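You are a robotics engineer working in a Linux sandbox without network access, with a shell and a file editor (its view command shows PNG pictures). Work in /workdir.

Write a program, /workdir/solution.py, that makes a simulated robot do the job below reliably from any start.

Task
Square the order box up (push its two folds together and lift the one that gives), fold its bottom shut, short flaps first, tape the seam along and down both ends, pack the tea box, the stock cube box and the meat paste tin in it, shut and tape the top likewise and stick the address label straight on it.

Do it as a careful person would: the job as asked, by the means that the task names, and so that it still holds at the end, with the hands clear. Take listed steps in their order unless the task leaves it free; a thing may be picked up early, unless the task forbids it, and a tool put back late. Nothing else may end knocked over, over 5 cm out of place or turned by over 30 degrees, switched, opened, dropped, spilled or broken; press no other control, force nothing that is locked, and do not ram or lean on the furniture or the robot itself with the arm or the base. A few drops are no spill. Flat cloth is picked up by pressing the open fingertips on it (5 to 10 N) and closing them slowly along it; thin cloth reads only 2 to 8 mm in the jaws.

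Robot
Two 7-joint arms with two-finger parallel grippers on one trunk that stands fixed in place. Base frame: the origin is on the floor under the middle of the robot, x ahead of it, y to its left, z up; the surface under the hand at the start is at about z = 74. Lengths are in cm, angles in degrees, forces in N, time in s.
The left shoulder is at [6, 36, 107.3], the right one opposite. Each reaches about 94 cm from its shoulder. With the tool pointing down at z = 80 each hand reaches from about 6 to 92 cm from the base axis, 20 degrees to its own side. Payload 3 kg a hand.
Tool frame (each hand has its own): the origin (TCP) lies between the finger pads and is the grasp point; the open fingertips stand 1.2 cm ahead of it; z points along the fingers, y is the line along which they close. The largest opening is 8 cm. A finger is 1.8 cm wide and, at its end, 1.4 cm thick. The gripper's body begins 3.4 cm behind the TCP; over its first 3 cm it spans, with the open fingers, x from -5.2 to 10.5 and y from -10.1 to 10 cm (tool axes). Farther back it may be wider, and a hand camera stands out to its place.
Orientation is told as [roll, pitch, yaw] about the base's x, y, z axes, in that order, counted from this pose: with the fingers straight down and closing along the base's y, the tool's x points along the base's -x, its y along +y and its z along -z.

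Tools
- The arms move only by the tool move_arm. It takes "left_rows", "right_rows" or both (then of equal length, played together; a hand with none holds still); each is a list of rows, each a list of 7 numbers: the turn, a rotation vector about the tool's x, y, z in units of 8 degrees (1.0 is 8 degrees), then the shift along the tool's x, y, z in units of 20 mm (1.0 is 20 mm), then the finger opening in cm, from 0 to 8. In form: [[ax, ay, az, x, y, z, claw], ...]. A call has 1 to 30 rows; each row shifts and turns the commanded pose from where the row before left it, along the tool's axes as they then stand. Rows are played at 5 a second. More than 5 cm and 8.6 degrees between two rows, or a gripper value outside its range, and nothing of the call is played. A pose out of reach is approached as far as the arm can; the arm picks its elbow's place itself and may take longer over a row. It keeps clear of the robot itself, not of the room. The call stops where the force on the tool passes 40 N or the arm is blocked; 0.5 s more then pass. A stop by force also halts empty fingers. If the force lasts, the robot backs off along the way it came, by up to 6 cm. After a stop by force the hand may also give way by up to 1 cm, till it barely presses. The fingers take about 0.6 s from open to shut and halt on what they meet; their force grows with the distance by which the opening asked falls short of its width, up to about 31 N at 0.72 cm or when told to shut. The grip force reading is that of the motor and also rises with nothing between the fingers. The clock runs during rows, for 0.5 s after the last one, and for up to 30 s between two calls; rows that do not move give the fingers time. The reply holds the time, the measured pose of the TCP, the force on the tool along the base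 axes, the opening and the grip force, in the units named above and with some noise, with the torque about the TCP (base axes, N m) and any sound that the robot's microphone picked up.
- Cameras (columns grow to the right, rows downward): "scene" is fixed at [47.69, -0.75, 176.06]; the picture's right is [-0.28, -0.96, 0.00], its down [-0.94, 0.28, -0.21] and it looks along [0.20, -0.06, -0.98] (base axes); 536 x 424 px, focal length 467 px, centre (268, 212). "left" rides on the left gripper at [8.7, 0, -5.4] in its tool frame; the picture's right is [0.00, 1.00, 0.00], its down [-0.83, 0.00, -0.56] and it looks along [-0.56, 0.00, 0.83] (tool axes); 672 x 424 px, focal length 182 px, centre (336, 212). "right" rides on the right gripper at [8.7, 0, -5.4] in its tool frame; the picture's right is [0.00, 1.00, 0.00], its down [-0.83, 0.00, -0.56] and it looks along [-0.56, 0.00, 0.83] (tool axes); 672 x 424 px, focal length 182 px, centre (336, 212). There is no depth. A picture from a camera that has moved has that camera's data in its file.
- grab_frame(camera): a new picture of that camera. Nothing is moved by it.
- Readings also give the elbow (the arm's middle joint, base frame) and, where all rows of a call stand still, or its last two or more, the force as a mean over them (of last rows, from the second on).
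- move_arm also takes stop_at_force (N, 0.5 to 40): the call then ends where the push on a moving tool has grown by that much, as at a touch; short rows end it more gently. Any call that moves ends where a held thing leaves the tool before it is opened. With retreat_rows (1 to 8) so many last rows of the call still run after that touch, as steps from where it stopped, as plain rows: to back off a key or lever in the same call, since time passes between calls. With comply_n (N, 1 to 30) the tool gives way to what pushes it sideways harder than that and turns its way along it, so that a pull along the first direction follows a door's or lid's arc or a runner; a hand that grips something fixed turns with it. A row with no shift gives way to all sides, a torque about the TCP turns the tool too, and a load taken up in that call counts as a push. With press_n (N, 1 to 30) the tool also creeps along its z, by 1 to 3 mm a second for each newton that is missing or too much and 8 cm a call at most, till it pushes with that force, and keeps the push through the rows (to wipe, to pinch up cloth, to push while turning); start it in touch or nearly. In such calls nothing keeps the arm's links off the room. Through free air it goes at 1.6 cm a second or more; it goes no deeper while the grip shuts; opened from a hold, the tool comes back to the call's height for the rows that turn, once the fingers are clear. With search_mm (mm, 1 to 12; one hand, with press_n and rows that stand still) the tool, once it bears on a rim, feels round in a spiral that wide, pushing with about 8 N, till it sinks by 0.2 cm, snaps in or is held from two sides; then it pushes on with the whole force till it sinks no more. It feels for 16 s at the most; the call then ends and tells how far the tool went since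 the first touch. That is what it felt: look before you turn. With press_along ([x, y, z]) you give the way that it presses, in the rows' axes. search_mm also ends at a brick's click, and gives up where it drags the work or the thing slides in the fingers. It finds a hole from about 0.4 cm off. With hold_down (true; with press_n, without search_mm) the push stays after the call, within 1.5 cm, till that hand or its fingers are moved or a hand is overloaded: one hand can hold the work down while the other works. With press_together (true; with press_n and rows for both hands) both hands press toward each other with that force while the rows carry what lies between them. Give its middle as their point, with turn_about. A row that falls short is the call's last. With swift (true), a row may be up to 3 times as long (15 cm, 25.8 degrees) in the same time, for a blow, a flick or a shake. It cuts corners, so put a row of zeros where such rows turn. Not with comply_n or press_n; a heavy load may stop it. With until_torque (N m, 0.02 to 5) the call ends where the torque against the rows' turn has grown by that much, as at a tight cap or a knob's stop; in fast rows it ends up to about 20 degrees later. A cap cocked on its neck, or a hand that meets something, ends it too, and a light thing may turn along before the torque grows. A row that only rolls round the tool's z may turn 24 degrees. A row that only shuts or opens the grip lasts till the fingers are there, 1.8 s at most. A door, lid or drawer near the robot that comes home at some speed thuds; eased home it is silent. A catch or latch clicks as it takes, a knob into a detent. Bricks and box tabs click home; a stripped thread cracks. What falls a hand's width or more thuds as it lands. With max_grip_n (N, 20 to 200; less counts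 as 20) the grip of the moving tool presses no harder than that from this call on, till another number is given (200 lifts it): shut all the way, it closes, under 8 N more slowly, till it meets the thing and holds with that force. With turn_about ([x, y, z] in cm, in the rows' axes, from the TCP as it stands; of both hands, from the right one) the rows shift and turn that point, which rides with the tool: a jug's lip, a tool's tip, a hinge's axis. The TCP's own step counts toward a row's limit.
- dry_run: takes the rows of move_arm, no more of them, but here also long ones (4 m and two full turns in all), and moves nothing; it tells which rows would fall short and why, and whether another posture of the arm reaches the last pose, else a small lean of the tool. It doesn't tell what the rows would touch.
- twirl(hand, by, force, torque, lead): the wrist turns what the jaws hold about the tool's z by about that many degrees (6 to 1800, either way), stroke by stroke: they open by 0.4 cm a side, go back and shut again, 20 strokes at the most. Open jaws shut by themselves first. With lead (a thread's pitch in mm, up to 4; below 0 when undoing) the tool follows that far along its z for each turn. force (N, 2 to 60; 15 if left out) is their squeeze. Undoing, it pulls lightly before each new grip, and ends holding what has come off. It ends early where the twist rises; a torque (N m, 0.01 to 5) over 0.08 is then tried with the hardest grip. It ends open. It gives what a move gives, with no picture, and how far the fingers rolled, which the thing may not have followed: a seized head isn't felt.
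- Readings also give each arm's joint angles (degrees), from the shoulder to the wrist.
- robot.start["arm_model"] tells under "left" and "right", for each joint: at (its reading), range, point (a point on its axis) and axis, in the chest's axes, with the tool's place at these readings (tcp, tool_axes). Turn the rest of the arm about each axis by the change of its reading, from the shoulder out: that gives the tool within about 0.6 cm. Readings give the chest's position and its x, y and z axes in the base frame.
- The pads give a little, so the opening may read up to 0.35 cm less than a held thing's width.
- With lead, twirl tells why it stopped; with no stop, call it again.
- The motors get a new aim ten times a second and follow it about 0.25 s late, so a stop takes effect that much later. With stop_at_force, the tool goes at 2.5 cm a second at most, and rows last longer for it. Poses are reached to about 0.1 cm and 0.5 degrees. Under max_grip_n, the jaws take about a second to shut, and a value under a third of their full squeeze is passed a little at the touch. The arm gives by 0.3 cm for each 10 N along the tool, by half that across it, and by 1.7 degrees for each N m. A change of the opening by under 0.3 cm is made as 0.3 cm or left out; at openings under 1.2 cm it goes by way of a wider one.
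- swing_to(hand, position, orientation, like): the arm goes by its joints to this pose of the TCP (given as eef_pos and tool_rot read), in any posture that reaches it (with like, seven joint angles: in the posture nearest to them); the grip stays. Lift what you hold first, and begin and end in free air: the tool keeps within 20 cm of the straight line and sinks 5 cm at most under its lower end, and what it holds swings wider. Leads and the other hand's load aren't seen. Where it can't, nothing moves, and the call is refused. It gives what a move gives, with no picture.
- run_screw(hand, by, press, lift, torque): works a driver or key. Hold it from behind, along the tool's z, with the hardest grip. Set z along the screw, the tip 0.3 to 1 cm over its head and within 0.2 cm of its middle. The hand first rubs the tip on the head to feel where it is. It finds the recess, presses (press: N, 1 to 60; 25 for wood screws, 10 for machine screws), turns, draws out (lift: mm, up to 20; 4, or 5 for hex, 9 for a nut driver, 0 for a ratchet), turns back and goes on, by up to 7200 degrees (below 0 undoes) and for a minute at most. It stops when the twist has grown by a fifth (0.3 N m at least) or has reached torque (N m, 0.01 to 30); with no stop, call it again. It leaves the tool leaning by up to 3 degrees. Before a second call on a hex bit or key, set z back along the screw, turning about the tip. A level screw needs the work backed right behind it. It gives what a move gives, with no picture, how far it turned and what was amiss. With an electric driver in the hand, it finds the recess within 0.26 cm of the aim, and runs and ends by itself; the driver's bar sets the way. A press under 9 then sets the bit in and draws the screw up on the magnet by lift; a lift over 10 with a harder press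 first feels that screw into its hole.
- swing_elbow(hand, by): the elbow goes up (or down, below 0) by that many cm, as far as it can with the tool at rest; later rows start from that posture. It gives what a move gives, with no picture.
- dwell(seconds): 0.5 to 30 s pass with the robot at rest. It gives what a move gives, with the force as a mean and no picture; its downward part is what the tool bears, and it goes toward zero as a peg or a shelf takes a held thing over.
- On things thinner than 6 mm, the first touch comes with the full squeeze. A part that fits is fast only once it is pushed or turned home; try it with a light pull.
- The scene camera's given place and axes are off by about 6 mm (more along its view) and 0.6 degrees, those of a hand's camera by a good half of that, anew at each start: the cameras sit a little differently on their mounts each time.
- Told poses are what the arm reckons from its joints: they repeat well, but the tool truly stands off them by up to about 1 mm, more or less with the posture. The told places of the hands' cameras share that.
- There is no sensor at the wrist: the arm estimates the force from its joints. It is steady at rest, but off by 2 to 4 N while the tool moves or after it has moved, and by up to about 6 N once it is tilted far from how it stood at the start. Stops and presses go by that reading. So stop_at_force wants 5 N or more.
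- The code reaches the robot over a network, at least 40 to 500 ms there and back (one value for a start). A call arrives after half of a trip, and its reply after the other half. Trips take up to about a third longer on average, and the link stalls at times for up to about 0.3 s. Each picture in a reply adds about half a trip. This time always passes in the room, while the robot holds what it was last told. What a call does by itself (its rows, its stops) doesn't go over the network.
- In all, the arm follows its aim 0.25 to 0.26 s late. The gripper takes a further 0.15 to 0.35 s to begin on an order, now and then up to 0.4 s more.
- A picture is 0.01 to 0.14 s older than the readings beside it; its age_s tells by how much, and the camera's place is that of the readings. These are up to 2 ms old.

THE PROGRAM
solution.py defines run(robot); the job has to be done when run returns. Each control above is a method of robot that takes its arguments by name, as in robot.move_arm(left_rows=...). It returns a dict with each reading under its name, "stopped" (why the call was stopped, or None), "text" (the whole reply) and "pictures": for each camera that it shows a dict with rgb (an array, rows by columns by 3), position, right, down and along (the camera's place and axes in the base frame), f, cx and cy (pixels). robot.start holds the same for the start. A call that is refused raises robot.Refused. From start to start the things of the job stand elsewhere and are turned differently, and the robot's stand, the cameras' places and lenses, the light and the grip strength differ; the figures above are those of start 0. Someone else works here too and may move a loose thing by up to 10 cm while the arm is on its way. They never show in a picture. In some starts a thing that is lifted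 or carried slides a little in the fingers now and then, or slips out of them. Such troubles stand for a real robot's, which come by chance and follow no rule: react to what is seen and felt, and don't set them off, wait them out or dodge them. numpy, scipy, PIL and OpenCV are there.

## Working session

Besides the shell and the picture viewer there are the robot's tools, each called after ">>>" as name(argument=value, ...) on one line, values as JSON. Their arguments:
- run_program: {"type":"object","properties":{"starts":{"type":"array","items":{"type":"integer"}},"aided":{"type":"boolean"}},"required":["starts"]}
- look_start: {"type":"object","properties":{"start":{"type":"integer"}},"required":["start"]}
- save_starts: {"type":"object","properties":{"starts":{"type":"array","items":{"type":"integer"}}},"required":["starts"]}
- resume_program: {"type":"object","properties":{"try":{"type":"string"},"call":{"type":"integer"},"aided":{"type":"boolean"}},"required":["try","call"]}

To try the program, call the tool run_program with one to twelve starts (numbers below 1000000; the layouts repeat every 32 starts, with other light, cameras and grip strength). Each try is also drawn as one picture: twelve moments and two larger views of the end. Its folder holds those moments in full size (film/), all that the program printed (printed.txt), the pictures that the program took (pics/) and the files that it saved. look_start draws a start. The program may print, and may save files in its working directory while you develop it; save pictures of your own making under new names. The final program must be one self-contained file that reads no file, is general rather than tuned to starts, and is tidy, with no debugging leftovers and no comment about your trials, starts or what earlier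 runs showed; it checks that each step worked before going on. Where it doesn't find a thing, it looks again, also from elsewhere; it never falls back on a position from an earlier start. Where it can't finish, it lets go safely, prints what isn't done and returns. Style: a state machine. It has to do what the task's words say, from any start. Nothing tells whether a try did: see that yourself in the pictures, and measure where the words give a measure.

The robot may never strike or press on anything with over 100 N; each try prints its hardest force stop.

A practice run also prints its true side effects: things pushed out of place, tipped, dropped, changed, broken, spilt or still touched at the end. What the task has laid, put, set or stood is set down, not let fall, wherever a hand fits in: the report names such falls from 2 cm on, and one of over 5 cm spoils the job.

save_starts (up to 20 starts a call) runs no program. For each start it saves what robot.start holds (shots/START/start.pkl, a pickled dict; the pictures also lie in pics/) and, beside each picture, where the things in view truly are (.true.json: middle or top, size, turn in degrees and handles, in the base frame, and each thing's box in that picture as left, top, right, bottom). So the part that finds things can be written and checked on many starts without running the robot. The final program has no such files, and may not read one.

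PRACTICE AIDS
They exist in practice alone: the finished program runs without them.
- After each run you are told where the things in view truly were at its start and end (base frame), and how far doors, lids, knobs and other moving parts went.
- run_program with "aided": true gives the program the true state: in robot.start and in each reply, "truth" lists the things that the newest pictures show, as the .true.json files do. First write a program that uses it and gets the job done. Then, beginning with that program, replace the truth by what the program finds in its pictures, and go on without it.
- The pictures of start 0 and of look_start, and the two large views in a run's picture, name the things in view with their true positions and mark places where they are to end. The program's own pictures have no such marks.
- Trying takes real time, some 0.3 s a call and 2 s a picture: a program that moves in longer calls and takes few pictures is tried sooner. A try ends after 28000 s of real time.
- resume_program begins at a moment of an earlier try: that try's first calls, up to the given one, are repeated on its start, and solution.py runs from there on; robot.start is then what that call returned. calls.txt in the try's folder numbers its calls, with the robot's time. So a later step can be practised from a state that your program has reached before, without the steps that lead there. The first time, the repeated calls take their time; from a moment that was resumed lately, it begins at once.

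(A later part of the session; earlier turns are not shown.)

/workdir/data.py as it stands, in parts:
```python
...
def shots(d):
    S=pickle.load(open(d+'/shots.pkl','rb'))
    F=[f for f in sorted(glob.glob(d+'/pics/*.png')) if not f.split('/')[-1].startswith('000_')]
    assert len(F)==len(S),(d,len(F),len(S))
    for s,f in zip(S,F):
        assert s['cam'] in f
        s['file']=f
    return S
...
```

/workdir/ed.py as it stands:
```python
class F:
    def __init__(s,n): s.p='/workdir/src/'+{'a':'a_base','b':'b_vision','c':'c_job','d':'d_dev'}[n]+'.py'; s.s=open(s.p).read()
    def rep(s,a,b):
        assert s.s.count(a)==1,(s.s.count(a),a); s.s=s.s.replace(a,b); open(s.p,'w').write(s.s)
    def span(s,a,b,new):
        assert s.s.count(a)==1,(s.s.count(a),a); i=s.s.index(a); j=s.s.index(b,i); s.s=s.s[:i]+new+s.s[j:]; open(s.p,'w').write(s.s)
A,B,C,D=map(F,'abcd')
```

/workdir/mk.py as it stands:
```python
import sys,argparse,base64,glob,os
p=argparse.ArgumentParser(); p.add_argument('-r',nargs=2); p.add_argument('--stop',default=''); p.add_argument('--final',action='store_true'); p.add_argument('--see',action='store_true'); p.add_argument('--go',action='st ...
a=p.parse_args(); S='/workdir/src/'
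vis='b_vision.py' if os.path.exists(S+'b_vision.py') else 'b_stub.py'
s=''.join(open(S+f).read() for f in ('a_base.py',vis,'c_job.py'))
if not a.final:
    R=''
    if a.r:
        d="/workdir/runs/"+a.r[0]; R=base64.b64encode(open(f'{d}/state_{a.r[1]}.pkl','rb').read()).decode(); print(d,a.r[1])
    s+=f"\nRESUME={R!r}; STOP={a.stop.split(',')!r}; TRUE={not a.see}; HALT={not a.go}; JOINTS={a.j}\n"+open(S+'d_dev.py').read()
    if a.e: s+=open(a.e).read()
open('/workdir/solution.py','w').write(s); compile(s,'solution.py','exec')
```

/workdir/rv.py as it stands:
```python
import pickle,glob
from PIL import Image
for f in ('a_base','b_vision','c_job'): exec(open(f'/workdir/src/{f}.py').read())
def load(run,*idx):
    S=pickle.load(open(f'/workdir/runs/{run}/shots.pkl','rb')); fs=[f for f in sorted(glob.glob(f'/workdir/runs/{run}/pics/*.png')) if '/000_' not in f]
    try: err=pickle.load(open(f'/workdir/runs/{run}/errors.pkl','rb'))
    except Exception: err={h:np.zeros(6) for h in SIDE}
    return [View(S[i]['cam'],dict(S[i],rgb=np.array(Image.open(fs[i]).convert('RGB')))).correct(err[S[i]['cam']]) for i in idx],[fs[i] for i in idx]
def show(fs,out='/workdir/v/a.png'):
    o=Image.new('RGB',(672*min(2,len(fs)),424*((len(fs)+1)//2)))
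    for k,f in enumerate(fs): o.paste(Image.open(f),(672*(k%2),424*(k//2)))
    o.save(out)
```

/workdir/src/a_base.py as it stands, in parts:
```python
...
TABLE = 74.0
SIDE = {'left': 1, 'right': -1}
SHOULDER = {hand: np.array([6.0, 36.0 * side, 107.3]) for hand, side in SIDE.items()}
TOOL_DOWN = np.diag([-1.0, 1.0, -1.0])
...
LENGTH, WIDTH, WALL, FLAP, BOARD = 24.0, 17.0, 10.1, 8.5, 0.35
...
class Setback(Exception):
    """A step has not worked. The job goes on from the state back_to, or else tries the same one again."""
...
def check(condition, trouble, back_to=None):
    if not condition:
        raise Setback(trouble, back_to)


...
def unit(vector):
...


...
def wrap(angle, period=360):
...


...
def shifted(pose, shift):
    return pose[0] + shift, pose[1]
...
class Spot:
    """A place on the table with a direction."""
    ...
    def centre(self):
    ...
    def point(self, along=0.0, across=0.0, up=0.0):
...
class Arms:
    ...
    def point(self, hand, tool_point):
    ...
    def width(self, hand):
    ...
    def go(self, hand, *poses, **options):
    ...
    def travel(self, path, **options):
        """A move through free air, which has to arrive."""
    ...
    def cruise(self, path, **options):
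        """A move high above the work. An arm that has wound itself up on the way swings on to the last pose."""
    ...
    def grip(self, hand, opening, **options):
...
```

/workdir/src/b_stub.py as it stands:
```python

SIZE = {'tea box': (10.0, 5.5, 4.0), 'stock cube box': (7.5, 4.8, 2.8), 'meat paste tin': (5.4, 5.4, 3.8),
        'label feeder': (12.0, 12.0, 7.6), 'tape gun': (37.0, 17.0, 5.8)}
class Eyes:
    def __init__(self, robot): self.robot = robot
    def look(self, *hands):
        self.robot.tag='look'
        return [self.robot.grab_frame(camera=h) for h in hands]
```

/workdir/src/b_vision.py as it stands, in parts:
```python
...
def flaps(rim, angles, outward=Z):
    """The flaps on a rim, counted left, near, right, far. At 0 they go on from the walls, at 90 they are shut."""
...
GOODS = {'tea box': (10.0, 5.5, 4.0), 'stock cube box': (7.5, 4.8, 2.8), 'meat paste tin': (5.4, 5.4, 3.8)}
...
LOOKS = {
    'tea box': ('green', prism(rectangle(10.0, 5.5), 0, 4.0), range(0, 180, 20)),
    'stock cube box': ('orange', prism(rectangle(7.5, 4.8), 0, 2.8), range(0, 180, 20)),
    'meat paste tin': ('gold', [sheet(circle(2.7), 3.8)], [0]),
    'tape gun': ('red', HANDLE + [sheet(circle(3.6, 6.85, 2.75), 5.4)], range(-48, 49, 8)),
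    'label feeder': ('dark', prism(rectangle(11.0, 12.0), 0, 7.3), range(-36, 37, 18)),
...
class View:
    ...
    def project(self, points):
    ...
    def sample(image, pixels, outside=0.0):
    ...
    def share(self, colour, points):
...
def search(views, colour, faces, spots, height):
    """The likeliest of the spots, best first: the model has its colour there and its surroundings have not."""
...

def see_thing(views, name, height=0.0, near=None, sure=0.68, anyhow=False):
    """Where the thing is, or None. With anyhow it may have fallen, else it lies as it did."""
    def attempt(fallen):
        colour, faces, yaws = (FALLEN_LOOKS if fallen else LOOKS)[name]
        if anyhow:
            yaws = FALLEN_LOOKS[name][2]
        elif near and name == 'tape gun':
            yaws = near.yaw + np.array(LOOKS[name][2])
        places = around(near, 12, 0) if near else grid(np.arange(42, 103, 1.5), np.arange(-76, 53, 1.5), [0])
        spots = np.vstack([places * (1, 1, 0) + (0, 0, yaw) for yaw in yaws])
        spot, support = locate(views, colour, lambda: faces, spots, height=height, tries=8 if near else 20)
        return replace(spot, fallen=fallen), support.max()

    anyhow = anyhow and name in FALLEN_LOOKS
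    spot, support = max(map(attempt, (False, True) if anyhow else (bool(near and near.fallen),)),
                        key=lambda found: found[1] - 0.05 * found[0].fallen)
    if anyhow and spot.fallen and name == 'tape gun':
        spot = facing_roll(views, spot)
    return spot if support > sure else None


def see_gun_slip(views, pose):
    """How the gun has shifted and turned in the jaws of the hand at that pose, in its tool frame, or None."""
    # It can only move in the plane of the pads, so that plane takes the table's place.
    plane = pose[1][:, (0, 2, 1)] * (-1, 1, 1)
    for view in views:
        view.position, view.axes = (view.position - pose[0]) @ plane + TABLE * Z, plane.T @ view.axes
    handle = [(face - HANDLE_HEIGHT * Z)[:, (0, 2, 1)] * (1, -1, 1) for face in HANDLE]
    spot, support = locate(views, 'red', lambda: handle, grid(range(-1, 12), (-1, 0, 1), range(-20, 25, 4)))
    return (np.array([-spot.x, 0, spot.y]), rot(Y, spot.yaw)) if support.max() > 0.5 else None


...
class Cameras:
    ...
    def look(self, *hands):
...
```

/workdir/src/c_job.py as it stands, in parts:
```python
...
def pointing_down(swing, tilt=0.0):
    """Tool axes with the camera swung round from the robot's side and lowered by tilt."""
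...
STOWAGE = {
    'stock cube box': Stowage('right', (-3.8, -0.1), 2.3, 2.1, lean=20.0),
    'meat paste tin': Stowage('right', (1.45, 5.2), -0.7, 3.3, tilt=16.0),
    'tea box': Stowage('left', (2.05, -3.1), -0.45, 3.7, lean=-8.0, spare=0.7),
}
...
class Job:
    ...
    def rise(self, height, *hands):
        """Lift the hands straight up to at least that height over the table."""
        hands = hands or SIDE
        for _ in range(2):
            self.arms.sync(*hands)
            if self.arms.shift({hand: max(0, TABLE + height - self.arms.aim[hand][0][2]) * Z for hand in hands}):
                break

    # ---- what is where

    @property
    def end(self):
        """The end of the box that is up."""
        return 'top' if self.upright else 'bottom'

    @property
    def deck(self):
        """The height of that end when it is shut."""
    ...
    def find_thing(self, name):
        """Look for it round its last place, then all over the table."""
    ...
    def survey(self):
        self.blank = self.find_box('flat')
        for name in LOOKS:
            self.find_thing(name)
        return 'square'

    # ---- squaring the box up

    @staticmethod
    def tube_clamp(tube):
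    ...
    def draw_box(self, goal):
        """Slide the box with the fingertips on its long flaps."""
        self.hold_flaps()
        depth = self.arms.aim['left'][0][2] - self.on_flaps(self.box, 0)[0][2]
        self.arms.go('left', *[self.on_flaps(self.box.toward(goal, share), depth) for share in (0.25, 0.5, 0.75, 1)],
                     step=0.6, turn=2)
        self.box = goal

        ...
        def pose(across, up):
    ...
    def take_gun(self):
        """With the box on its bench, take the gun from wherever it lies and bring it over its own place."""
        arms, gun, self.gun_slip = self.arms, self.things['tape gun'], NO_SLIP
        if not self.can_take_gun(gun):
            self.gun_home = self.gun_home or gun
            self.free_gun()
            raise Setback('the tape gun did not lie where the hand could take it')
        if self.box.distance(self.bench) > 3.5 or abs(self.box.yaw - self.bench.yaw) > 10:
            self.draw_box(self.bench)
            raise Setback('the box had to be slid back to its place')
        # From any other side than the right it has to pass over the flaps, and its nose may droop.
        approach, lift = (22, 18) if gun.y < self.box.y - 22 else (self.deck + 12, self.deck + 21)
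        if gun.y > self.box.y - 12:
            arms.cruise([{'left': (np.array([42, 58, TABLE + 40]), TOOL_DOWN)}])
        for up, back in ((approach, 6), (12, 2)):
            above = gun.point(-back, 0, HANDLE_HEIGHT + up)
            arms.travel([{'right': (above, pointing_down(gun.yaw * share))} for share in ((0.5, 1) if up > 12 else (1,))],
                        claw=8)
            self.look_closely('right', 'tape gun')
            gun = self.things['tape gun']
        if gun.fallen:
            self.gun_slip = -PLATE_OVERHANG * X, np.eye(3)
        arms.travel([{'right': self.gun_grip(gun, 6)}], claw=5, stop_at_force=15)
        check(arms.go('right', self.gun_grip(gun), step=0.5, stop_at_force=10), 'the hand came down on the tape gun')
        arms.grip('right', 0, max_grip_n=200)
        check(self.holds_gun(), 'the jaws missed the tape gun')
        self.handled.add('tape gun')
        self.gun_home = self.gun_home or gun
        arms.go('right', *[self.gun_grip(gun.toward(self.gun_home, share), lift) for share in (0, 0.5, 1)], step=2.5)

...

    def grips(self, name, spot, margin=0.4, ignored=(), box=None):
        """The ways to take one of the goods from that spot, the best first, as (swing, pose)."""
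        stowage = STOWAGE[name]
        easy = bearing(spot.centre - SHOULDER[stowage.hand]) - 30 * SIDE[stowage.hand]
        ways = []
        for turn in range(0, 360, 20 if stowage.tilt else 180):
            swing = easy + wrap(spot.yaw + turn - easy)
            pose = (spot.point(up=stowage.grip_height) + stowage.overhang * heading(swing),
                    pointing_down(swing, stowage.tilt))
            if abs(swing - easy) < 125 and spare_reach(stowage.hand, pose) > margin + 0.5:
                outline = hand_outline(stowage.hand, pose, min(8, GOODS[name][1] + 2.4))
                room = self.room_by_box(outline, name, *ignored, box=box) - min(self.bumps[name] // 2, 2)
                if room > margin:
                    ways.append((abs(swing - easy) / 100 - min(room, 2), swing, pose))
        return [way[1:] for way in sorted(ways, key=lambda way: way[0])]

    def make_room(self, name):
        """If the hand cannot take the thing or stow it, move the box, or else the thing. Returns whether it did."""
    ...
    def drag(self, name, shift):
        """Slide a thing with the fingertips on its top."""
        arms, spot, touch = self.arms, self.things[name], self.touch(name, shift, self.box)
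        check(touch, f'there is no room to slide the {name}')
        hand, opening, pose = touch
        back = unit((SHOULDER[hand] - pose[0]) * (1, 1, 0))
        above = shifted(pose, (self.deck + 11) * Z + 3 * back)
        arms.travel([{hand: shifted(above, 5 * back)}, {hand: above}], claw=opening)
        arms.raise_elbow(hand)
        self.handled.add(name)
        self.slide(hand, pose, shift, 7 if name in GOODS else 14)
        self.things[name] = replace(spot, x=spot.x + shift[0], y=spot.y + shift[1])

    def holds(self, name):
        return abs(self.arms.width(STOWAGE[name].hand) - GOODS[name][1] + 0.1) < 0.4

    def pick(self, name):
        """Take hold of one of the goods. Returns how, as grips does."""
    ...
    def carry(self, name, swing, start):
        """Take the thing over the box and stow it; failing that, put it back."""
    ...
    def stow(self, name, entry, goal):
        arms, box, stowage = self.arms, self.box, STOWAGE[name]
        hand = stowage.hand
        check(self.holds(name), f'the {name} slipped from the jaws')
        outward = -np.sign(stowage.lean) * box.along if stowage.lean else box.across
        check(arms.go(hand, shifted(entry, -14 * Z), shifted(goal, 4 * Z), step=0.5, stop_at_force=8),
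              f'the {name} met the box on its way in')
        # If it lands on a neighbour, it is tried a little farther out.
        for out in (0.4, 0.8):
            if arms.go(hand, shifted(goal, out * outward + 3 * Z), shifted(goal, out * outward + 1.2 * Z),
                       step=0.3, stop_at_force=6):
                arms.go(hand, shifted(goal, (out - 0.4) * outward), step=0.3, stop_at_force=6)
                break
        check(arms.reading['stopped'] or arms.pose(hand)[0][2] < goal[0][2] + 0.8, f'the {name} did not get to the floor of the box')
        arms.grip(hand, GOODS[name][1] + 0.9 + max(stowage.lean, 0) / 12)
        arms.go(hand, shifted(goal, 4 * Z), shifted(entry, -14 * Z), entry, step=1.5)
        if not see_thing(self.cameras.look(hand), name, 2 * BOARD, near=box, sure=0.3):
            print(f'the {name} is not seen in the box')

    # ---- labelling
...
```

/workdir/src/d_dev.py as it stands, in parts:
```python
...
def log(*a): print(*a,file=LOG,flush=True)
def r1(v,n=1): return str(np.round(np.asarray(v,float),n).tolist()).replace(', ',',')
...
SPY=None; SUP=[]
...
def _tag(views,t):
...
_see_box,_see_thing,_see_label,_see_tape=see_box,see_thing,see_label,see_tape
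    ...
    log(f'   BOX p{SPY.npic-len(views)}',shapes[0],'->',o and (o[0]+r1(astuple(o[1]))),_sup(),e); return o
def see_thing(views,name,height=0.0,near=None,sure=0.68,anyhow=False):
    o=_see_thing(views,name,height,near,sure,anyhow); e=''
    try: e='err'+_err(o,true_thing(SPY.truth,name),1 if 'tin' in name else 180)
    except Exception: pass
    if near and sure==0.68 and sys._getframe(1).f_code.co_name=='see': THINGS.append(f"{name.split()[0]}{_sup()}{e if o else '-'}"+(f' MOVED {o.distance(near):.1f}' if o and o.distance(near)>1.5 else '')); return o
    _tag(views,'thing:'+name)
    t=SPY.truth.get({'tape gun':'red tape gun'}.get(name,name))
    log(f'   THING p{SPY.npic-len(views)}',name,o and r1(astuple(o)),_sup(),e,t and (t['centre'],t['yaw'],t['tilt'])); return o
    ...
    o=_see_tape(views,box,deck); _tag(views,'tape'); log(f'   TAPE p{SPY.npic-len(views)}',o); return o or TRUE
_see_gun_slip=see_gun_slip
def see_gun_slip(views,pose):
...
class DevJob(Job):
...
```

```bash
cd /workdir; grep -n "^23[0-9] \|^24[0-3] " runs/091_start76/log.txt | cut -c1-330; echo;  grep -n "^23[6-9] \|^24[0-3] " runs/091_start64/log.txt | cut -c1-330; sed -n 239,244p runs/091_start64/calls.txt | cut -c1-300
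```

```text
220:231 t435 l[49.0,9.3,39.0] F[-1,-1,-2] w8.00[0.2,-20.0,0.0] q[-19,-28,49,134,15,48,22] r[49.0,-34.6,39.0] F[-2,0,0] w7.96[0.0,-20.3,0.2] q[-9,-34,10,149,8,45,-4]  
222:234 t438 l[52.0,10.4,27.2] F[-1,1,-1] w0.98[-9.9,-0.1,62.0] q[-46,-14,75,134,20,41,77]  
223:235 swing left [-39, -10, 68, 135, 14, 39, 81]
224:236 t442 l[51.9,10.4,7.1] F[0,0,-1] w0.98[-10.0,0.1,62.0] q[3,25,21,136,-36,13,118]  
225:237 t444 l[52.0,10.3,5.6] F[-1,0,0] w0.98[-10.0,0.0,62.0] q[12,26,13,136,-29,10,113] TOUCH 
226:238 t445 l[50.2,10.3,5.5] F[3,1,7] w0.94[-10.2,-0.1,62.0] q[14,25,11,139,-30,8,115]  
227:239 t446 l[50.2,10.4,5.6] F[-1,-1,0] w0.98[-10.0,0.0,62.0] q[14,24,12,139,-30,8,115] stopped in row 1 (left hand): the force on the tool passed its limit at 40 N (the readings are from after the stop); the commanded pose is now the measured one 
229:240 t448 l[49.0,9.2,39.0] F[0,1,-2] w7.96[0.3,-19.8,-0.3] q[17,-18,17,134,-8,47,38] r[49.0,-34.6,39.0] F[1,-1,-1] w7.96[0.0,-20.3,0.2] q[-9,-34,10,149,8,45,-4]  
232:243 t451 l[48.9,9.4,39.0] F[0,0,-1] w7.96[-0.4,-20.3,0.1] q[17,-19,16,135,-8,46,38] r[49.0,-34.6,39.0] F[1,0,-3] w7.96[0.1,-19.8,-0.4] q[-9,-34,10,148,8,46,-4]  

225:236 swing right [-14, 0, 12, 140, 14, 27, -34]
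226:237 t411 r[58.8,-38.2,14.4] F[-1,-4,2] w7.97[0.0,-15.9,20.0] q[-14,12,12,141,16,13,-37]  
228:239 t413 r[58.6,-38.3,7.3] F[2,-4,-1] w7.97[0.0,-16.2,19.9] q[-16,23,14,140,17,3,-40]  
229:240 t415 r[58.6,-38.3,3.3] F[-1,-4,1] w7.97[0.0,-16.2,20.0] q[-16,30,15,138,17,-2,-41]  
230:241 t417 r[58.6,-38.4,3.3] F[-1,-3,1] w5.33 g17[0.1,-16.1,19.9] q[-16,30,15,138,17,-2,-41]  
231:242 t418 r[58.6,-38.4,4.3] F[0,-4,-1] w5.45[0.2,-16.4,19.9] q[-17,28,15,138,17,-1,-41] stopped in row 2 (right hand): the force on the tool passed its limit at 40 N (the readings are from after the stop); the commanded pose is now the measured one 
232:243 t423 r[62.2,-4.7,24.9] F[0,-3,1] w0.00 g28[-0.1,-15.6,103.5] q[1,22,28,107,7,51,-82]  
239 413.0 s move_arm
240 415.2 s move_arm
241 417.4 s move_arm
242 418.5 s move_arm
243 423.1 s move_arm
244 423.9 s move_arm
```

```bash
cd /workdir; cat > inbox.py <<'E'
from far import *
import re,sys
def area(view,colour,box,h=3):
    pts=np.array([box.point(a,b,h) for a in np.arange(-11,11.1,.5) for b in np.arange(-7.5,7.6,.5)])
    return (view.share(colour,pts)>0.7).sum()/4
FS=[]
for d in sorted(glob.glob('runs/097_start*')+glob.glob('runs/091_start*')):
    run=d[5:]; box=None; o=[]
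    S=pickle.load(open(d+'/shots.pkl','rb'))
    for l in open(d+'/log.txt'):
        m=re.search(r'BOX p\d+ open -> open\[(.*?)\]',l)
        if m: box=Spot(*eval(m[1]))
        m=re.search(r'THING p(\d+) (stock cube box|meat paste tin|tea box)',l)
        if m and box:
            s=S[int(m[1])]
            if np.hypot(*(s['position'][:2]-box.centre[:2]))<13 and s['position'][2]<107:
                V,f=load(run,int(m[1])); FS+=f
                o.append(m[2][:4]+str([int(area(V[0],c,box)) for c in('orange','gold','green')]))
    print(run,*o)
show(FS[:6])
E
python inbox.py
```

```text
091_start64 stoc[60, 0, 0] meat[71, 21, 0] tea [33, 30, 15]
091_start67 stoc[64, 0, 0] meat[73, 23, 0] tea [26, 31, 19]
091_start68 stoc[64, 0, 0] meat[75, 20, 0] tea [23, 32, 20]
091_start70 stoc[52, 0, 0] meat[76, 23, 0] tea [31, 30, 21]
091_start71 stoc[70, 0, 0] meat[72, 24, 0] tea [29, 40, 21]
091_start76 stoc[61, 0, 0] meat[71, 22, 0] tea [34, 33, 16]
091_start78 stoc[54, 0, 0] meat[71, 20, 0] tea [35, 38, 21]
091_start79 stoc[58, 0, 0] meat[70, 21, 0] tea [29, 38, 30]
091_start81 stoc[59, 0, 0] meat[76, 20, 0] tea [38, 28, 14]
091_start85
091_start89 stoc[68, 0, 0] meat[81, 22, 0] tea [40, 35, 19]
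091_start92 stoc[51, 0, 0] meat[77, 23, 0] tea [38, 32, 16]
097_start101 stoc[51, 0, 0] meat[76, 24, 0] tea [23, 31, 26]
097_start104 stoc[70, 0, 0] meat[75, 22, 0] tea [40, 31, 13]
097_start105 stoc[51, 0, 0] meat[72, 21, 0] tea [52, 30, 29]
097_start106 stoc[51, 0, 0] meat[72, 21, 0] tea [49, 30, 24]
097_start107 stoc[50, 0, 0] meat[73, 22, 0] tea [40, 30, 20]
097_start114 stoc[64, 0, 0] meat[74, 22, 0] tea [25, 31, 22]
097_start116
097_start118 stoc[51, 0, 0] meat[75, 22, 0] tea [31, 30, 21]
097_start120 stoc[57, 0, 0] meat[71, 21, 0] tea [26, 29, 27]
097_start122 stoc[63, 0, 0] meat[79, 22, 0] tea [36, 33, 42]
097_start123 stoc[63, 0, 0] meat[74, 21, 0] tea [37, 33, 14]
097_start98 stoc[60, 0, 0] meat[70, 22, 0] tea [36, 29, 21]
```

View /workdir/v/a.png

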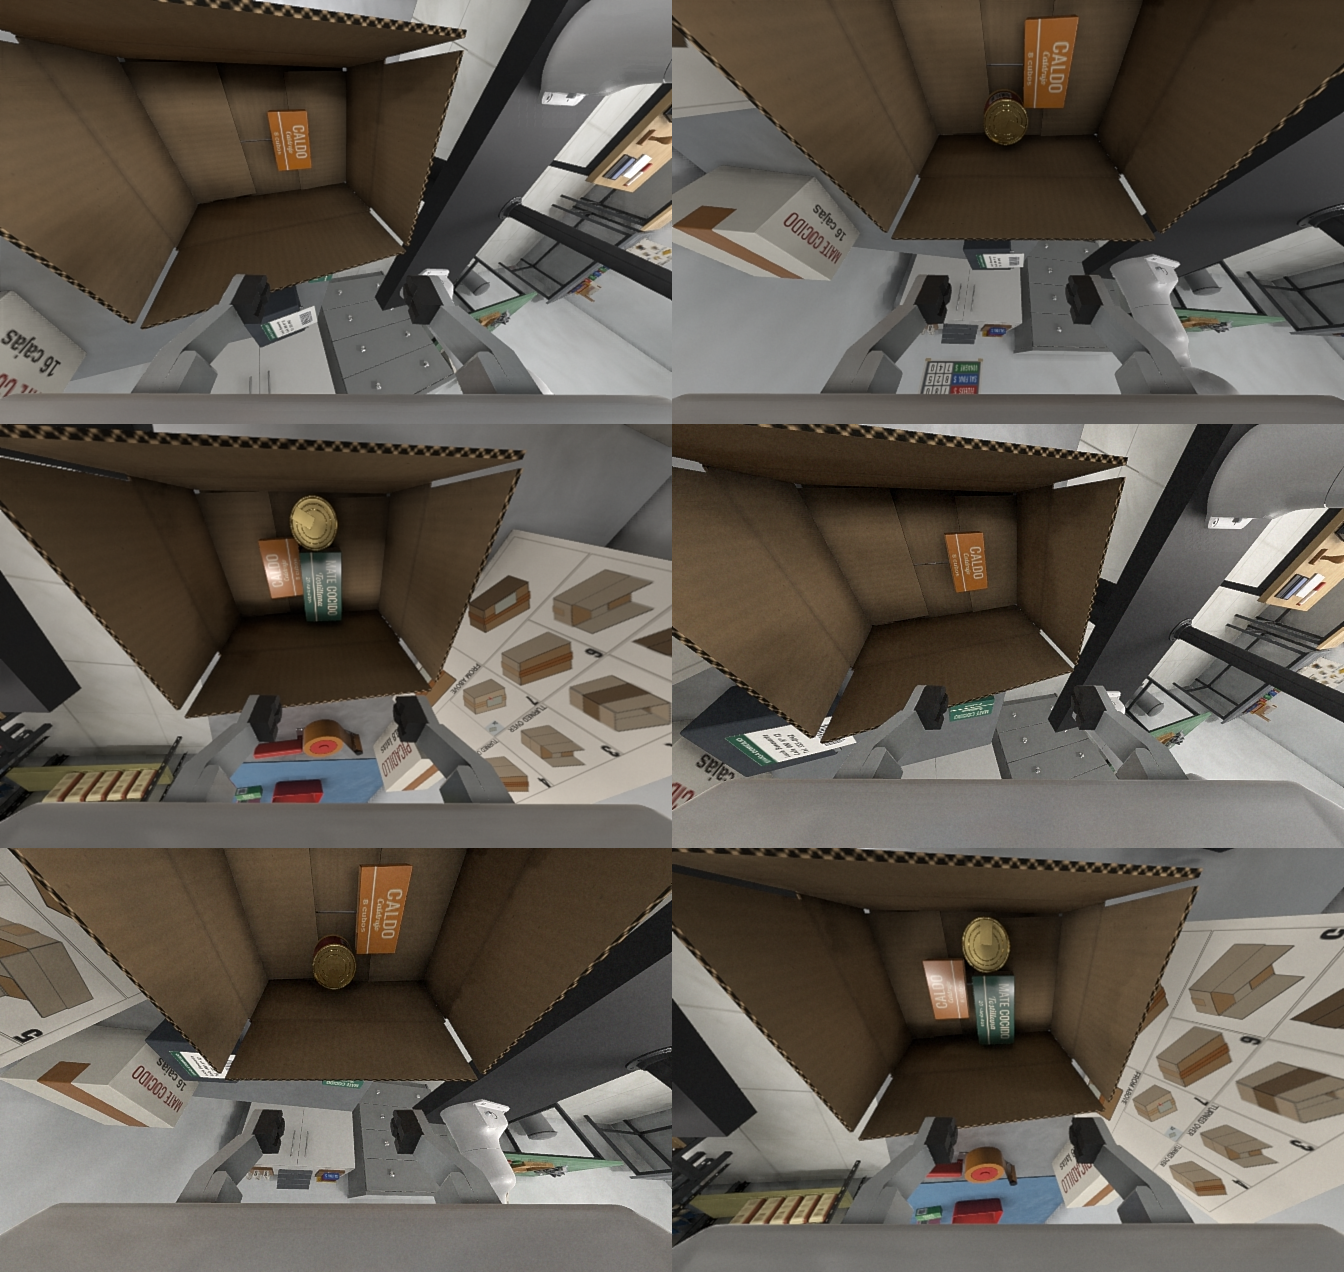

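```bash
cd /workdir; cat > inbox.py <<'E'
from far import *
import re,sys
def area(view,colour,box,h=3,cube=None):
    ab=np.array([(a,b) for a in np.arange(-11,11.1,.5) for b in np.arange(-7.5,7.6,.5)])
    pts=np.array([box.point(a,b,h) for a,b in ab]); sh=view.share(colour,pts)>0.7; li=view.sample(view.light,view.project(pts))
    inn=(abs(ab[:,0]+3.5)<4)&(abs(ab[:,1])<5.5)
    return [(int((sh&inn&(li>t)).sum()/4),int((sh&~inn&(li>t)).sum()/4)) for t in (-9,-1.0,-0.7,-0.4)]
for d in sorted(glob.glob('runs/097_start*')+glob.glob('runs/091_start*'))[::2]:
    run=d[5:]; box=None; o=[]
    S=pickle.load(open(d+'/shots.pkl','rb'))
    for l in open(d+'/log.txt'):
        m=re.search(r'BOX p\d+ open -> open\[(.*?)\]',l)
        if m: box=Spot(*eval(m[1]))
        m=re.search(r'THING p(\d+) (stock cube box)',l)
        if m and box:
            s=S[int(m[1])]
            if np.hypot(*(s['position'][:2]-box.centre[:2]))<13 and s['position'][2]<107:
                V,f=load(run,int(m[1]))
                o.append(area(V[0],'orange',box))
    print(run,*o)
E
python inbox.py
```

```text
091_start64 [(43, 17), (43, 0), (43, 0), (29, 0)]
091_start68 [(44, 19), (44, 0), (39, 0), (26, 0)]
091_start71 [(44, 26), (44, 0), (40, 0), (33, 0)]
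091_start78 [(40, 14), (40, 0), (38, 0), (37, 0)]
091_start81 [(43, 15), (43, 0), (41, 0), (27, 0)]
091_start89 [(41, 26), (41, 0), (41, 0), (31, 0)]
097_start101 [(40, 10), (40, 0), (40, 0), (27, 0)]
097_start105 [(40, 11), (40, 0), (40, 0), (26, 0)]
097_start107 [(41, 9), (41, 0), (41, 0), (30, 0)]
097_start116
097_start120 [(43, 14), (43, 0), (43, 0), (35, 0)]
097_start123 [(42, 21), (41, 0), (38, 0), (22, 0)]
```

```bash
cd /workdir; python - <<'E'
from ed import *
B.rep('''def see_gun_slip(''','''def see_in_box(view, name, box):
    """Whether the thing's colour shows inside the box, however it lies there."""
    floor = np.array([box.point(along, across, 3) for along, across in product(range(-11, 12), range(-8, 9))])
    shows = view.share(LOOKS[name][0], floor) > 0.7
    if name == 'meat paste tin':
        shows |= view.share('red', floor) > 0.7
    elif name == 'stock cube box':  # the tape in the seam has its colour, but lies in the shade
        shows &= view.sample(view.light, view.project(floor)) > -1
    return shows.sum() > 6


def see_gun_slip(''')
C.rep('''        self.find_thing(name)
        if self.make_room(name):
            return 'pack'
        self.carry(name, *self.pick(name))
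        self.packed.add(name)
''','''        if name not in self.handled or not self.lies_in_box(name):
            self.find_thing(name)
            if self.make_room(name):
                return 'pack'
            self.carry(name, *self.pick(name))
            check(self.lies_in_box(name), f'the {name} is not in the box')
        self.packed.add(name)
''')
C.rep('''    def grips(self, name''','''    def lies_in_box(self, name):
        hand = STOWAGE[name].hand
        for along, across in ((0, -3 * SIDE[hand]), (-4, -8 * SIDE[hand])):
            self.arms.travel([{hand: (self.box.point(along, across, 27), pointing_down(self.box.yaw - 90 * SIDE[hand]))}])
            if see_in_box(*self.cameras.look(hand), name, self.box):
                return True
        return False

    def grips(self, name''')
C.rep('''        if not see_thing(self.cameras.look(hand), name, 2 * BOARD, near=box, sure=0.3):
            print(f'the {name} is not seen in the box')
''','')
C.rep('''        return abs(self.arms.width(STOWAGE[name].hand) - GOODS[name][1] + 0.1) < 0.4''',
'''        """By its width, or by its height if it has fallen on its side."""
        return any(abs(self.arms.width(STOWAGE[name].hand) - size + 0.1) < 0.4 for size in GOODS[name][1:])''')
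C.rep("arms.grip(hand, GOODS[name][1] + 0.9 + max(stowage.lean, 0) / 12)","arms.grip(hand, arms.width(hand) + 1 + max(stowage.lean, 0) / 12)")
C.rep('''    # ---- what is where
''','''    def park(self, hand):
        self.arms.cruise([{hand: (np.array([42, 58 * SIDE[hand], TABLE + 40]), TOOL_DOWN)}])

    # ---- what is where
''')
C.rep('''            arms.cruise([{'left': (np.array([42, 58, TABLE + 40]), TOOL_DOWN)}])
''','''            self.park('left')
''')
C.rep('''        """Slide the box with the fingertips on its long flaps."""
''','''        """Slide the box with the fingertips on its long flaps."""
        self.park('right')
''')
C.rep('''        back = unit((SHOULDER[hand] - pose[0]) * (1, 1, 0))
''','''        self.park('left' if hand == 'right' else 'right')
        back = unit((SHOULDER[hand] - pose[0]) * (1, 1, 0))
''')
B.rep("def see_thing(views, name, height=0.0, near=None","def see_thing(views, name, near=None")
B.rep("spots, height=height, tries=8 if near else 20)","spots, tries=8 if near else 20)")
D.rep("def see_thing(views,name,height=0.0,near=None,sure=0.68,anyhow=False):\n    o=_see_thing(views,name,height,near,sure,anyhow)","def see_thing(views,name,near=None,sure=0.68,anyhow=False):\n    o=_see_thing(views,name,near,sure,anyhow)")
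D.rep("_see_gun_slip=see_gun_slip","""_see_in_box=see_in_box
def see_in_box(view,name,box):
    o=_see_in_box(view,name,box); _tag([view],'inbox'); t=SPY.truth.get(name); e=''
    if t: d=np.array(t['centre'])-box.centre; e=f"{r1([d@box.along,d@box.across,d[2]])} yaw {wrap(t['yaw']-box.yaw,180):.0f} tilt {t['tilt']}"
    log(f'   INBOX p{SPY.npic-1}',name,o,e); return o
_see_gun_slip=see_gun_slip""")
E
cat > e.py <<'E'
def experiment(job,spy):
    # my own test of the recovery: let go over the box
    left=set(DROP)
    stow=DevJob.stow
    def drop(s,name,entry,goal):
        if name in left:
            left.discard(name); s.arms.go(STOWAGE[name].hand,shifted(entry,DROP[name][0]*s.box.along+DROP[name][1]*s.box.across)); s.arms.grip(STOWAGE[name].hand,8); s.arms.grip(STOWAGE[name].hand,0); raise Setback('test drop')
        stow(s,name,entry,goal)
    DevJob.stow=drop
    job.run('pack')
DROP={'tea box':(0,6)}
E
grep "^==" runs/097_start106/log.txt | tr '\n' ' '; grep "^==" runs/097_start107/log.txt | tr '\n' ' '
```

```text
== calibrate call 0 t0 == survey call 18 t19 == square call 36 t34 == square call 44 t50 == stand_on_end call 59 t93 == fold_short_flaps call 74 t126 == fold_long_flaps call 88 t159 == tape call 107 t202 == inspect_tape call 166 t329 == tidy_gun call 177 t342 == turn_upright call 180 t345 == pack call 199 t392 == pack call 211 t414 == pack call 233 t460 == pack call 256 t505 == pack call 268 t526 == fold_short_flaps call 290 t568 == fold_long_flaps call 314 t618 == tape call 333 t660 == inspect_tape call 393 t792 == tidy_gun call 405 t810 == take_label call 408 t813 == lay_label call 422 t839 == smooth_label call 435 t868 == calibrate call 0 t0 == survey call 18 t18 == square call 36 t35 == stand_on_end call 51 t78 == fold_short_flaps call 65 t110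 == fold_long_flaps call 79 t143 == tape call 98 t189 == inspect_tape call 155 t315 == tidy_gun call 166 t328 == turn_upright call 169 t330 == pack call 187 t376 == pack call 210 t429 == pack call 232 t472 == fold_short_flaps call 254 t514 == fold_long_flaps call 278 t561 == tape call 298 t602 == inspect_tape call 355 t726 == tidy_gun call 367 t742 == take_label call 370 t744 == lay_label call 384 t771 == smooth_label call 397 t800 
```

```bash
cd /workdir; sed -i "s/DROP={'tea box':(0,6)}/DROP={'tea box':(0,3)}/" e.py; python mk.py -r 097_start107 232 --go --see -j -e e.py --stop take_label
```

```text
/workdir/runs/097_start107 232
```

>>> resume_program(try="097_start107", call=232, aided=true)

```text
start 107: the program ran to its end; ended at 1170 s after 329 calls; force stops 0; side effects: order tea was dropped, not set down; tea box was let fall 18 cm into its place; picture: runs/099_start107/film.png
truly, at the start (base frame, cm): order box middle [63.6, -3.6, 74.2], turned -91.0 degrees; tea box middle [62.0, 28.1, 76.0], turned 120.0 degrees; order box inside top [59.2, -3.5, 82.8], turned -91.0 degrees; stock cube box middle [70.6, -36.4, 75.4], turned 149.0 degrees; meat paste tin middle [56.2, -38.4, 75.9], turned -24.0 degrees; address label middle [75.2, 21.9, 81.5], turned -112.0 degrees; order box back wall middle [63.4, -20.6, 75.2], turned to 178.0 degrees (shut 90.0, open 0.0); order box back bottom flap middle [54.0, -20.4, 75.2], turned to 0.0 degrees (shut 90.0, open 0.0); order box back top flap middle [72.7, -20.7, 75.2], turned to 0.0 degrees (shut 90.0, open 0.0); order box left bottom flap middle [54.7, 0.1, 74.9], turned to 0.0 degrees (shut 90.0, open 0.0); label feeder middle [77.6, 20.9, 77.7], turned -112.0 degrees; order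 box left wall middle [63.7, -0.1, 74.9], turned to 2.0 degrees (shut 90.0, open 0.0); order box front bottom flap middle [54.2, -3.4, 74.2], turned to 0.0 degrees (shut 90.0, open 0.0); red tape gun middle [70.4, -57.2, 76.9], turned 18.0 degrees; order box front top flap middle [73.0, -3.7, 74.2], turned to 0.0 degrees (shut 90.0, open 0.0)
truly, at the end (base frame, cm): order box middle [60.7, -13.2, 79.2], turned 175.0 degrees; tea box middle [70.3, -7.5, 76.7], turned 86.0 degrees; address label middle [75.2, 21.9, 81.5], turned -112.0 degrees; order box front top flap middle [60.7, -12.6, 88.6], turned to 7.4 degrees (shut 90.0, open 0.0); order box right top flap middle [53.7, -4.0, 83.2], turned to 100.2 degrees (shut 90.0, open 0.0); order box back top flap middle [62.6, 3.8, 88.6], turned to 3.8 degrees (shut 90.0, open 0.0); order box left top flap middle [69.6, -5.2, 84.8], turned to 77.8 degrees (shut 90.0, open 0.0); order box right wall middle [49.5, -3.5, 79.2], turned to 91.5 degrees (shut 90.0, open 0.0); order box back wall middle [62.6, 4.1, 79.2], turned to 88.5 degrees (shut 90.0, open 0.0); order box front bottom flap middle [61.0, -8.9, 74.2], turned to 90.0 degrees (shut 90.0, open 0.0); order box left bottom flap middle [69.5, -5.1, 74.5], turned to 89.7 degrees (shut 90.0, open 0.0); order box leaflet middle [96.2, -16.5, 87.3], turned -88.0 degrees; label feeder middle [77.6, 20.9, 77.7], turned -112.0 degrees
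truly, parts that move: order box back wall turns from 90 (shut) to 0 (open) degrees: 178 at the start, 47.7 to 178 on the way, 88.5 at the end; order box back bottom flap turns from 90 (shut) to 0 (open) degrees: 0 at the start, 0 to 90.4 on the way, 90 at the end; order box back top flap turns from 90 (shut) to 0 (open) degrees: 0 at the start, -0.1 to 15.5 on the way, 3.8 at the end; order box left bottom flap turns from 90 (shut) to 0 (open) degrees: 0 at the start, 0 to 164.8 on the way, 89.7 at the end; order box left wall turns from 90 (shut) to 0 (open) degrees: 2 at the start, 2 to 132.3 on the way, 91.5 at the end; order box front bottom flap turns from 90 (shut) to 0 (open) degrees: 0 at the start, 0 to 90.4 on the way, 90 at the end; order box front top flap turns from 90 (shut) to 0 (open) degrees: 0 at the start, -1 to 16.2 on the way, 7.4 at the end; order box left top flap turns from 90 (shut) to 0 (open) degrees: 0 at the start, 0 to 128.3 on the way, 77.8 at the end
pack: test drop
fold_long_flaps: the right long flap jammed
fold_long_flaps: the right long flap jammed
fold_long_flaps: the right long flap jammed
fold_long_flaps: the right long flap jammed
fold_long_flaps: the right long flap jammed
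fold_long_flaps: the right long flap jammed
fold_long_flaps: the right long flap jammed
fold_long_flaps: the right long flap jammed
fold_long_flaps: the right long flap jammed
fold_long_flaps: the right long flap jammed
Not done: fold the top shut, tape the top, stick the label on
```

```bash
cd /workdir; grep "INBOX\|SETBACK\|^==\|BOX p\|TAPE" runs/099_start107/log.txt | cut -c1-220
```

```text
== pack call 232 t472
   BOX p0 open -> open[62.2,-8.0,14.9] [0.93,0.94] err[0.2,-0.1,-0.1] bbf90 fbf90 lbf90 lw88 rbf90 ([64.6, -16.3, 79.2], -165.0, 90)
SETBACK test drop
== pack call 254 t508
   BOX p5 open -> open[62.2,-7.9,15.0] [0.87,0.91] err[0.1,0.0,0.1] bbf90 fbf90 lbf90 lw88 rbf90 ([64.6, -16.3, 79.2], -165.0, 90)
   INBOX p7 tea box True [8.6,-2.7,4.1] yaw -88 tilt 132
== fold_short_flaps call 259 t516
   BOX p8 open -> open[62.3,-7.9,15.1] [0.93,0.92][0.76,0.71] err[0.2,-0.0,0.2] bbf90 fbf90 lbf90 lw88 rbf90 ([64.6, -16.3, 79.2], -165.0, 90)
   BOX p10 open -> open[62.2,-7.7,-37.3] [0.97,0.94][0.84,0.64] err[0.1,0.3,0.4] bbf90 fbf90 lbf90 lw88 rbf90 ([56.8, -14.9, 79.2], 142.0, 90)
== fold_long_flaps call 283 t562
   BOX p12 short flaps shut -> short flaps shut[63.2,-8.4,-35.7] [0.9,0.93][0.84,0.93][0.35,0.62] err[0.1,0.3,0.5] bbf90 fbf90 lbf90 ltf76 lw88 rbf90 rtf100 ([58.1, -15.8, 79.2], 144.0, 90)
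   BOX p14 short flaps shut -> short flaps shut[62.0,-7.8,-12.3] [0.87,0.94][0.88,0.88][0.61,0.54] err[0.2,0.2,-0.2] bbf90 fbf90 lbf90 ltf76 lw88 rbf90 rtf100 ([60.3, -16.5, 79.2], 168.0, 90)
SETBACK the right long flap jammed
== fold_long_flaps call 310 t618
   BOX p16 short flaps shut -> short flaps shut[62.2,-3.8,-5.6] [0.86,0.91][0.87,0.84][0.65,0.51] err[0.2,0.1,-0.2] bbf90 btf4 fbf90 ftf3 lbf90 ltf76 lw91 rbf90 rtf100 ([61.0, -12.6, 79.2], 175.0, 90)
   BOX p18 short flaps shut -> short flaps shut[62.1,-7.6,-12.2] [0.89,0.93][0.84,0.88][0.61,0.53] err[0.2,0.2,-0.1] bbf90 btf4 fbf90 lbf90 ltf76 lw91 rbf90 rtf100 ([59.9, -16.2, 79.2], 168.0, 90)
SETBACK the right long flap jammed
== fold_long_flaps call 338 t678
   BOX p20 short flaps shut -> short flaps shut[61.9,-4.3,-7.0] [0.89,0.89][0.87,0.72][0.66,0.48] err[0.2,0.1,-0.2] bbf90 btf5 fbf90 ftf4 lbf90 ltf76 lw91 rbf90 rtf100 ([60.5, -13.0, 79.2], 173.0, 90)
   BOX p22 short flaps shut -> short flaps shut[62.0,-7.9,-12.2] [0.88,0.92][0.84,0.88][0.6,0.55] err[0.2,0.1,-0.2] bbf90 btf5 fbf90 lbf90 ltf76 lw91 rbf90 rtf100 ([59.9, -16.4, 79.2], 168.0, 90)
SETBACK the right long flap jammed
== fold_long_flaps call 367 t740
   BOX p24 short flaps shut -> short flaps shut[61.8,-4.4,-6.3] [0.86,0.88][0.87,0.8][0.64,0.47] err[0.1,0.1,-0.4] bbf90 btf4 fbf90 ftf4 lbf90 ltf77 lw91 rbf90 rtf100 ([60.6, -13.1, 79.2], 174.0, 90)
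   BOX p26 short flaps shut -> short flaps shut[62.1,-7.6,-12.3] [0.9,0.9][0.86,0.88][0.63,0.53] err[0.2,0.1,-0.2] bbf90 btf4 fbf90 ftf2 lbf90 ltf76 lw91 rbf90 rtf100 ([59.9, -16.2, 79.2], 168.0, 90)
SETBACK the right long flap jammed
== fold_long_flaps call 394 t802
   BOX p28 short flaps shut -> short flaps shut[62.2,-4.0,-5.2] [0.86,0.9][0.86,0.85][0.66,0.5] err[0.2,0.1,-0.2] bbf90 btf4 fbf90 ftf5 lbf90 ltf77 lw91 rbf90 rtf100 ([61.1, -12.7, 79.2], 175.0, 90)
   BOX p30 short flaps shut -> short flaps shut[62.1,-7.7,-11.9] [0.88,0.93][0.85,0.9][0.6,0.52] err[0.2,0.2,-0.1] bbf90 btf4 fbf90 ftf2 lbf90 ltf77 lw91 rbf90 rtf100 ([59.9, -16.3, 79.2], 168.0, 90)
SETBACK the right long flap jammed
== fold_long_flaps call 422 t863
   BOX p32 short flaps shut -> short flaps shut[62.0,-4.0,-4.7] [0.84,0.92][0.86,0.86][0.64,0.62] err[0.2,0.1,-0.2] bbf90 btf4 fbf90 ftf6 lbf90 ltf77 lw91 rbf90 rtf100 ([61.0, -12.7, 79.2], 176.0, 90)
   BOX p34 short flaps shut -> short flaps shut[62.0,-7.7,-11.8] [0.89,0.92][0.85,0.9][0.61,0.54] err[0.2,0.2,-0.3] bbf90 btf4 fbf90 ftf3 lbf90 ltf77 lw91 rbf90 rtf100 ([59.9, -16.3, 79.2], 168.0, 90)
SETBACK the right long flap jammed
== fold_long_flaps call 450 t923
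   BOX p36 short flaps shut -> short flaps shut[62.0,-4.4,-5.2] [0.84,0.9][0.87,0.85][0.64,0.61] err[0.2,0.0,-0.5] bbf90 btf4 fbf90 ftf6 lbf90 ltf77 lw91 rbf90 rtf100 ([60.8, -13.1, 79.2], 175.0, 90)
   BOX p38 short flaps shut -> short flaps shut[62.1,-7.7,-12.0] [0.89,0.91][0.86,0.88][0.48,0.64] err[0.2,0.2,-0.4] bbf90 btf4 fbf90 ftf3 lbf90 ltf77 lw91 rbf90 rtf100 ([59.9, -16.3, 79.2], 168.0, 90)
SETBACK the right long flap jammed
== fold_long_flaps call 478 t986
   BOX p40 short flaps shut -> short flaps shut[61.9,-4.2,-5.2] [0.84,0.91][0.87,0.85][0.64,0.49] err[0.2,0.0,-0.5] bbf90 btf4 fbf90 ftf6 lbf90 ltf77 lw91 rbf90 rtf100 ([60.8, -12.9, 79.2], 175.0, 90)
   BOX p42 short flaps shut -> short flaps shut[62.1,-7.8,-12.4] [0.89,0.9][0.87,0.88][0.52,0.48] err[0.2,0.2,-0.3] bbf90 btf4 fbf90 ftf4 lbf90 ltf77 lw91 rbf90 rtf100 ([59.8, -16.4, 79.2], 168.0, 90)
SETBACK the right long flap jammed
== fold_long_flaps call 506 t1045
   BOX p44 short flaps shut -> short flaps shut[62.2,-4.3,-5.3] [0.86,0.91][0.87,0.85][0.65,0.58] err[0.2,0.1,-0.3] bbf90 btf4 fbf90 ftf7 lbf90 ltf78 lw91 rbf90 rtf100 ([61.0, -13.0, 79.2], 175.0, 90)
   BOX p46 short flaps shut -> short flaps shut[62.1,-7.8,-11.8] [0.9,0.92][0.87,0.9][0.6,0.51] err[0.2,0.2,0.0] bbf90 btf4 fbf90 ftf4 lbf90 ltf78 lw91 rbf90 rtf100 ([59.9, -16.4, 79.2], 168.0, 90)
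SETBACK the right long flap jammed
== fold_long_flaps call 533 t1105
   BOX p48 short flaps shut -> short flaps shut[62.1,-4.6,-5.6] [0.85,0.9][0.87,0.83][0.64,0.49] err[0.2,0.1,-0.4] bbf90 btf4 fbf90 ftf7 lbf90 ltf78 lw91 rbf90 rtf100 ([60.8, -13.3, 79.2], 175.0, 90)
   BOX p50 short flaps shut -> short flaps shut[61.9,-7.7,-11.9] [0.89,0.91][0.87,0.88][0.53,0.65] err[0.2,0.1,-0.3] bbf90 btf4 fbf90 ftf4 lbf90 ltf78 lw91 rbf90 rtf100 ([59.8, -16.3, 79.2], 168.0, 90)
SETBACK the right long flap jammed
```

```bash
cd /workdir; python mk.py --go --see -j
```

```text
(no output)
```

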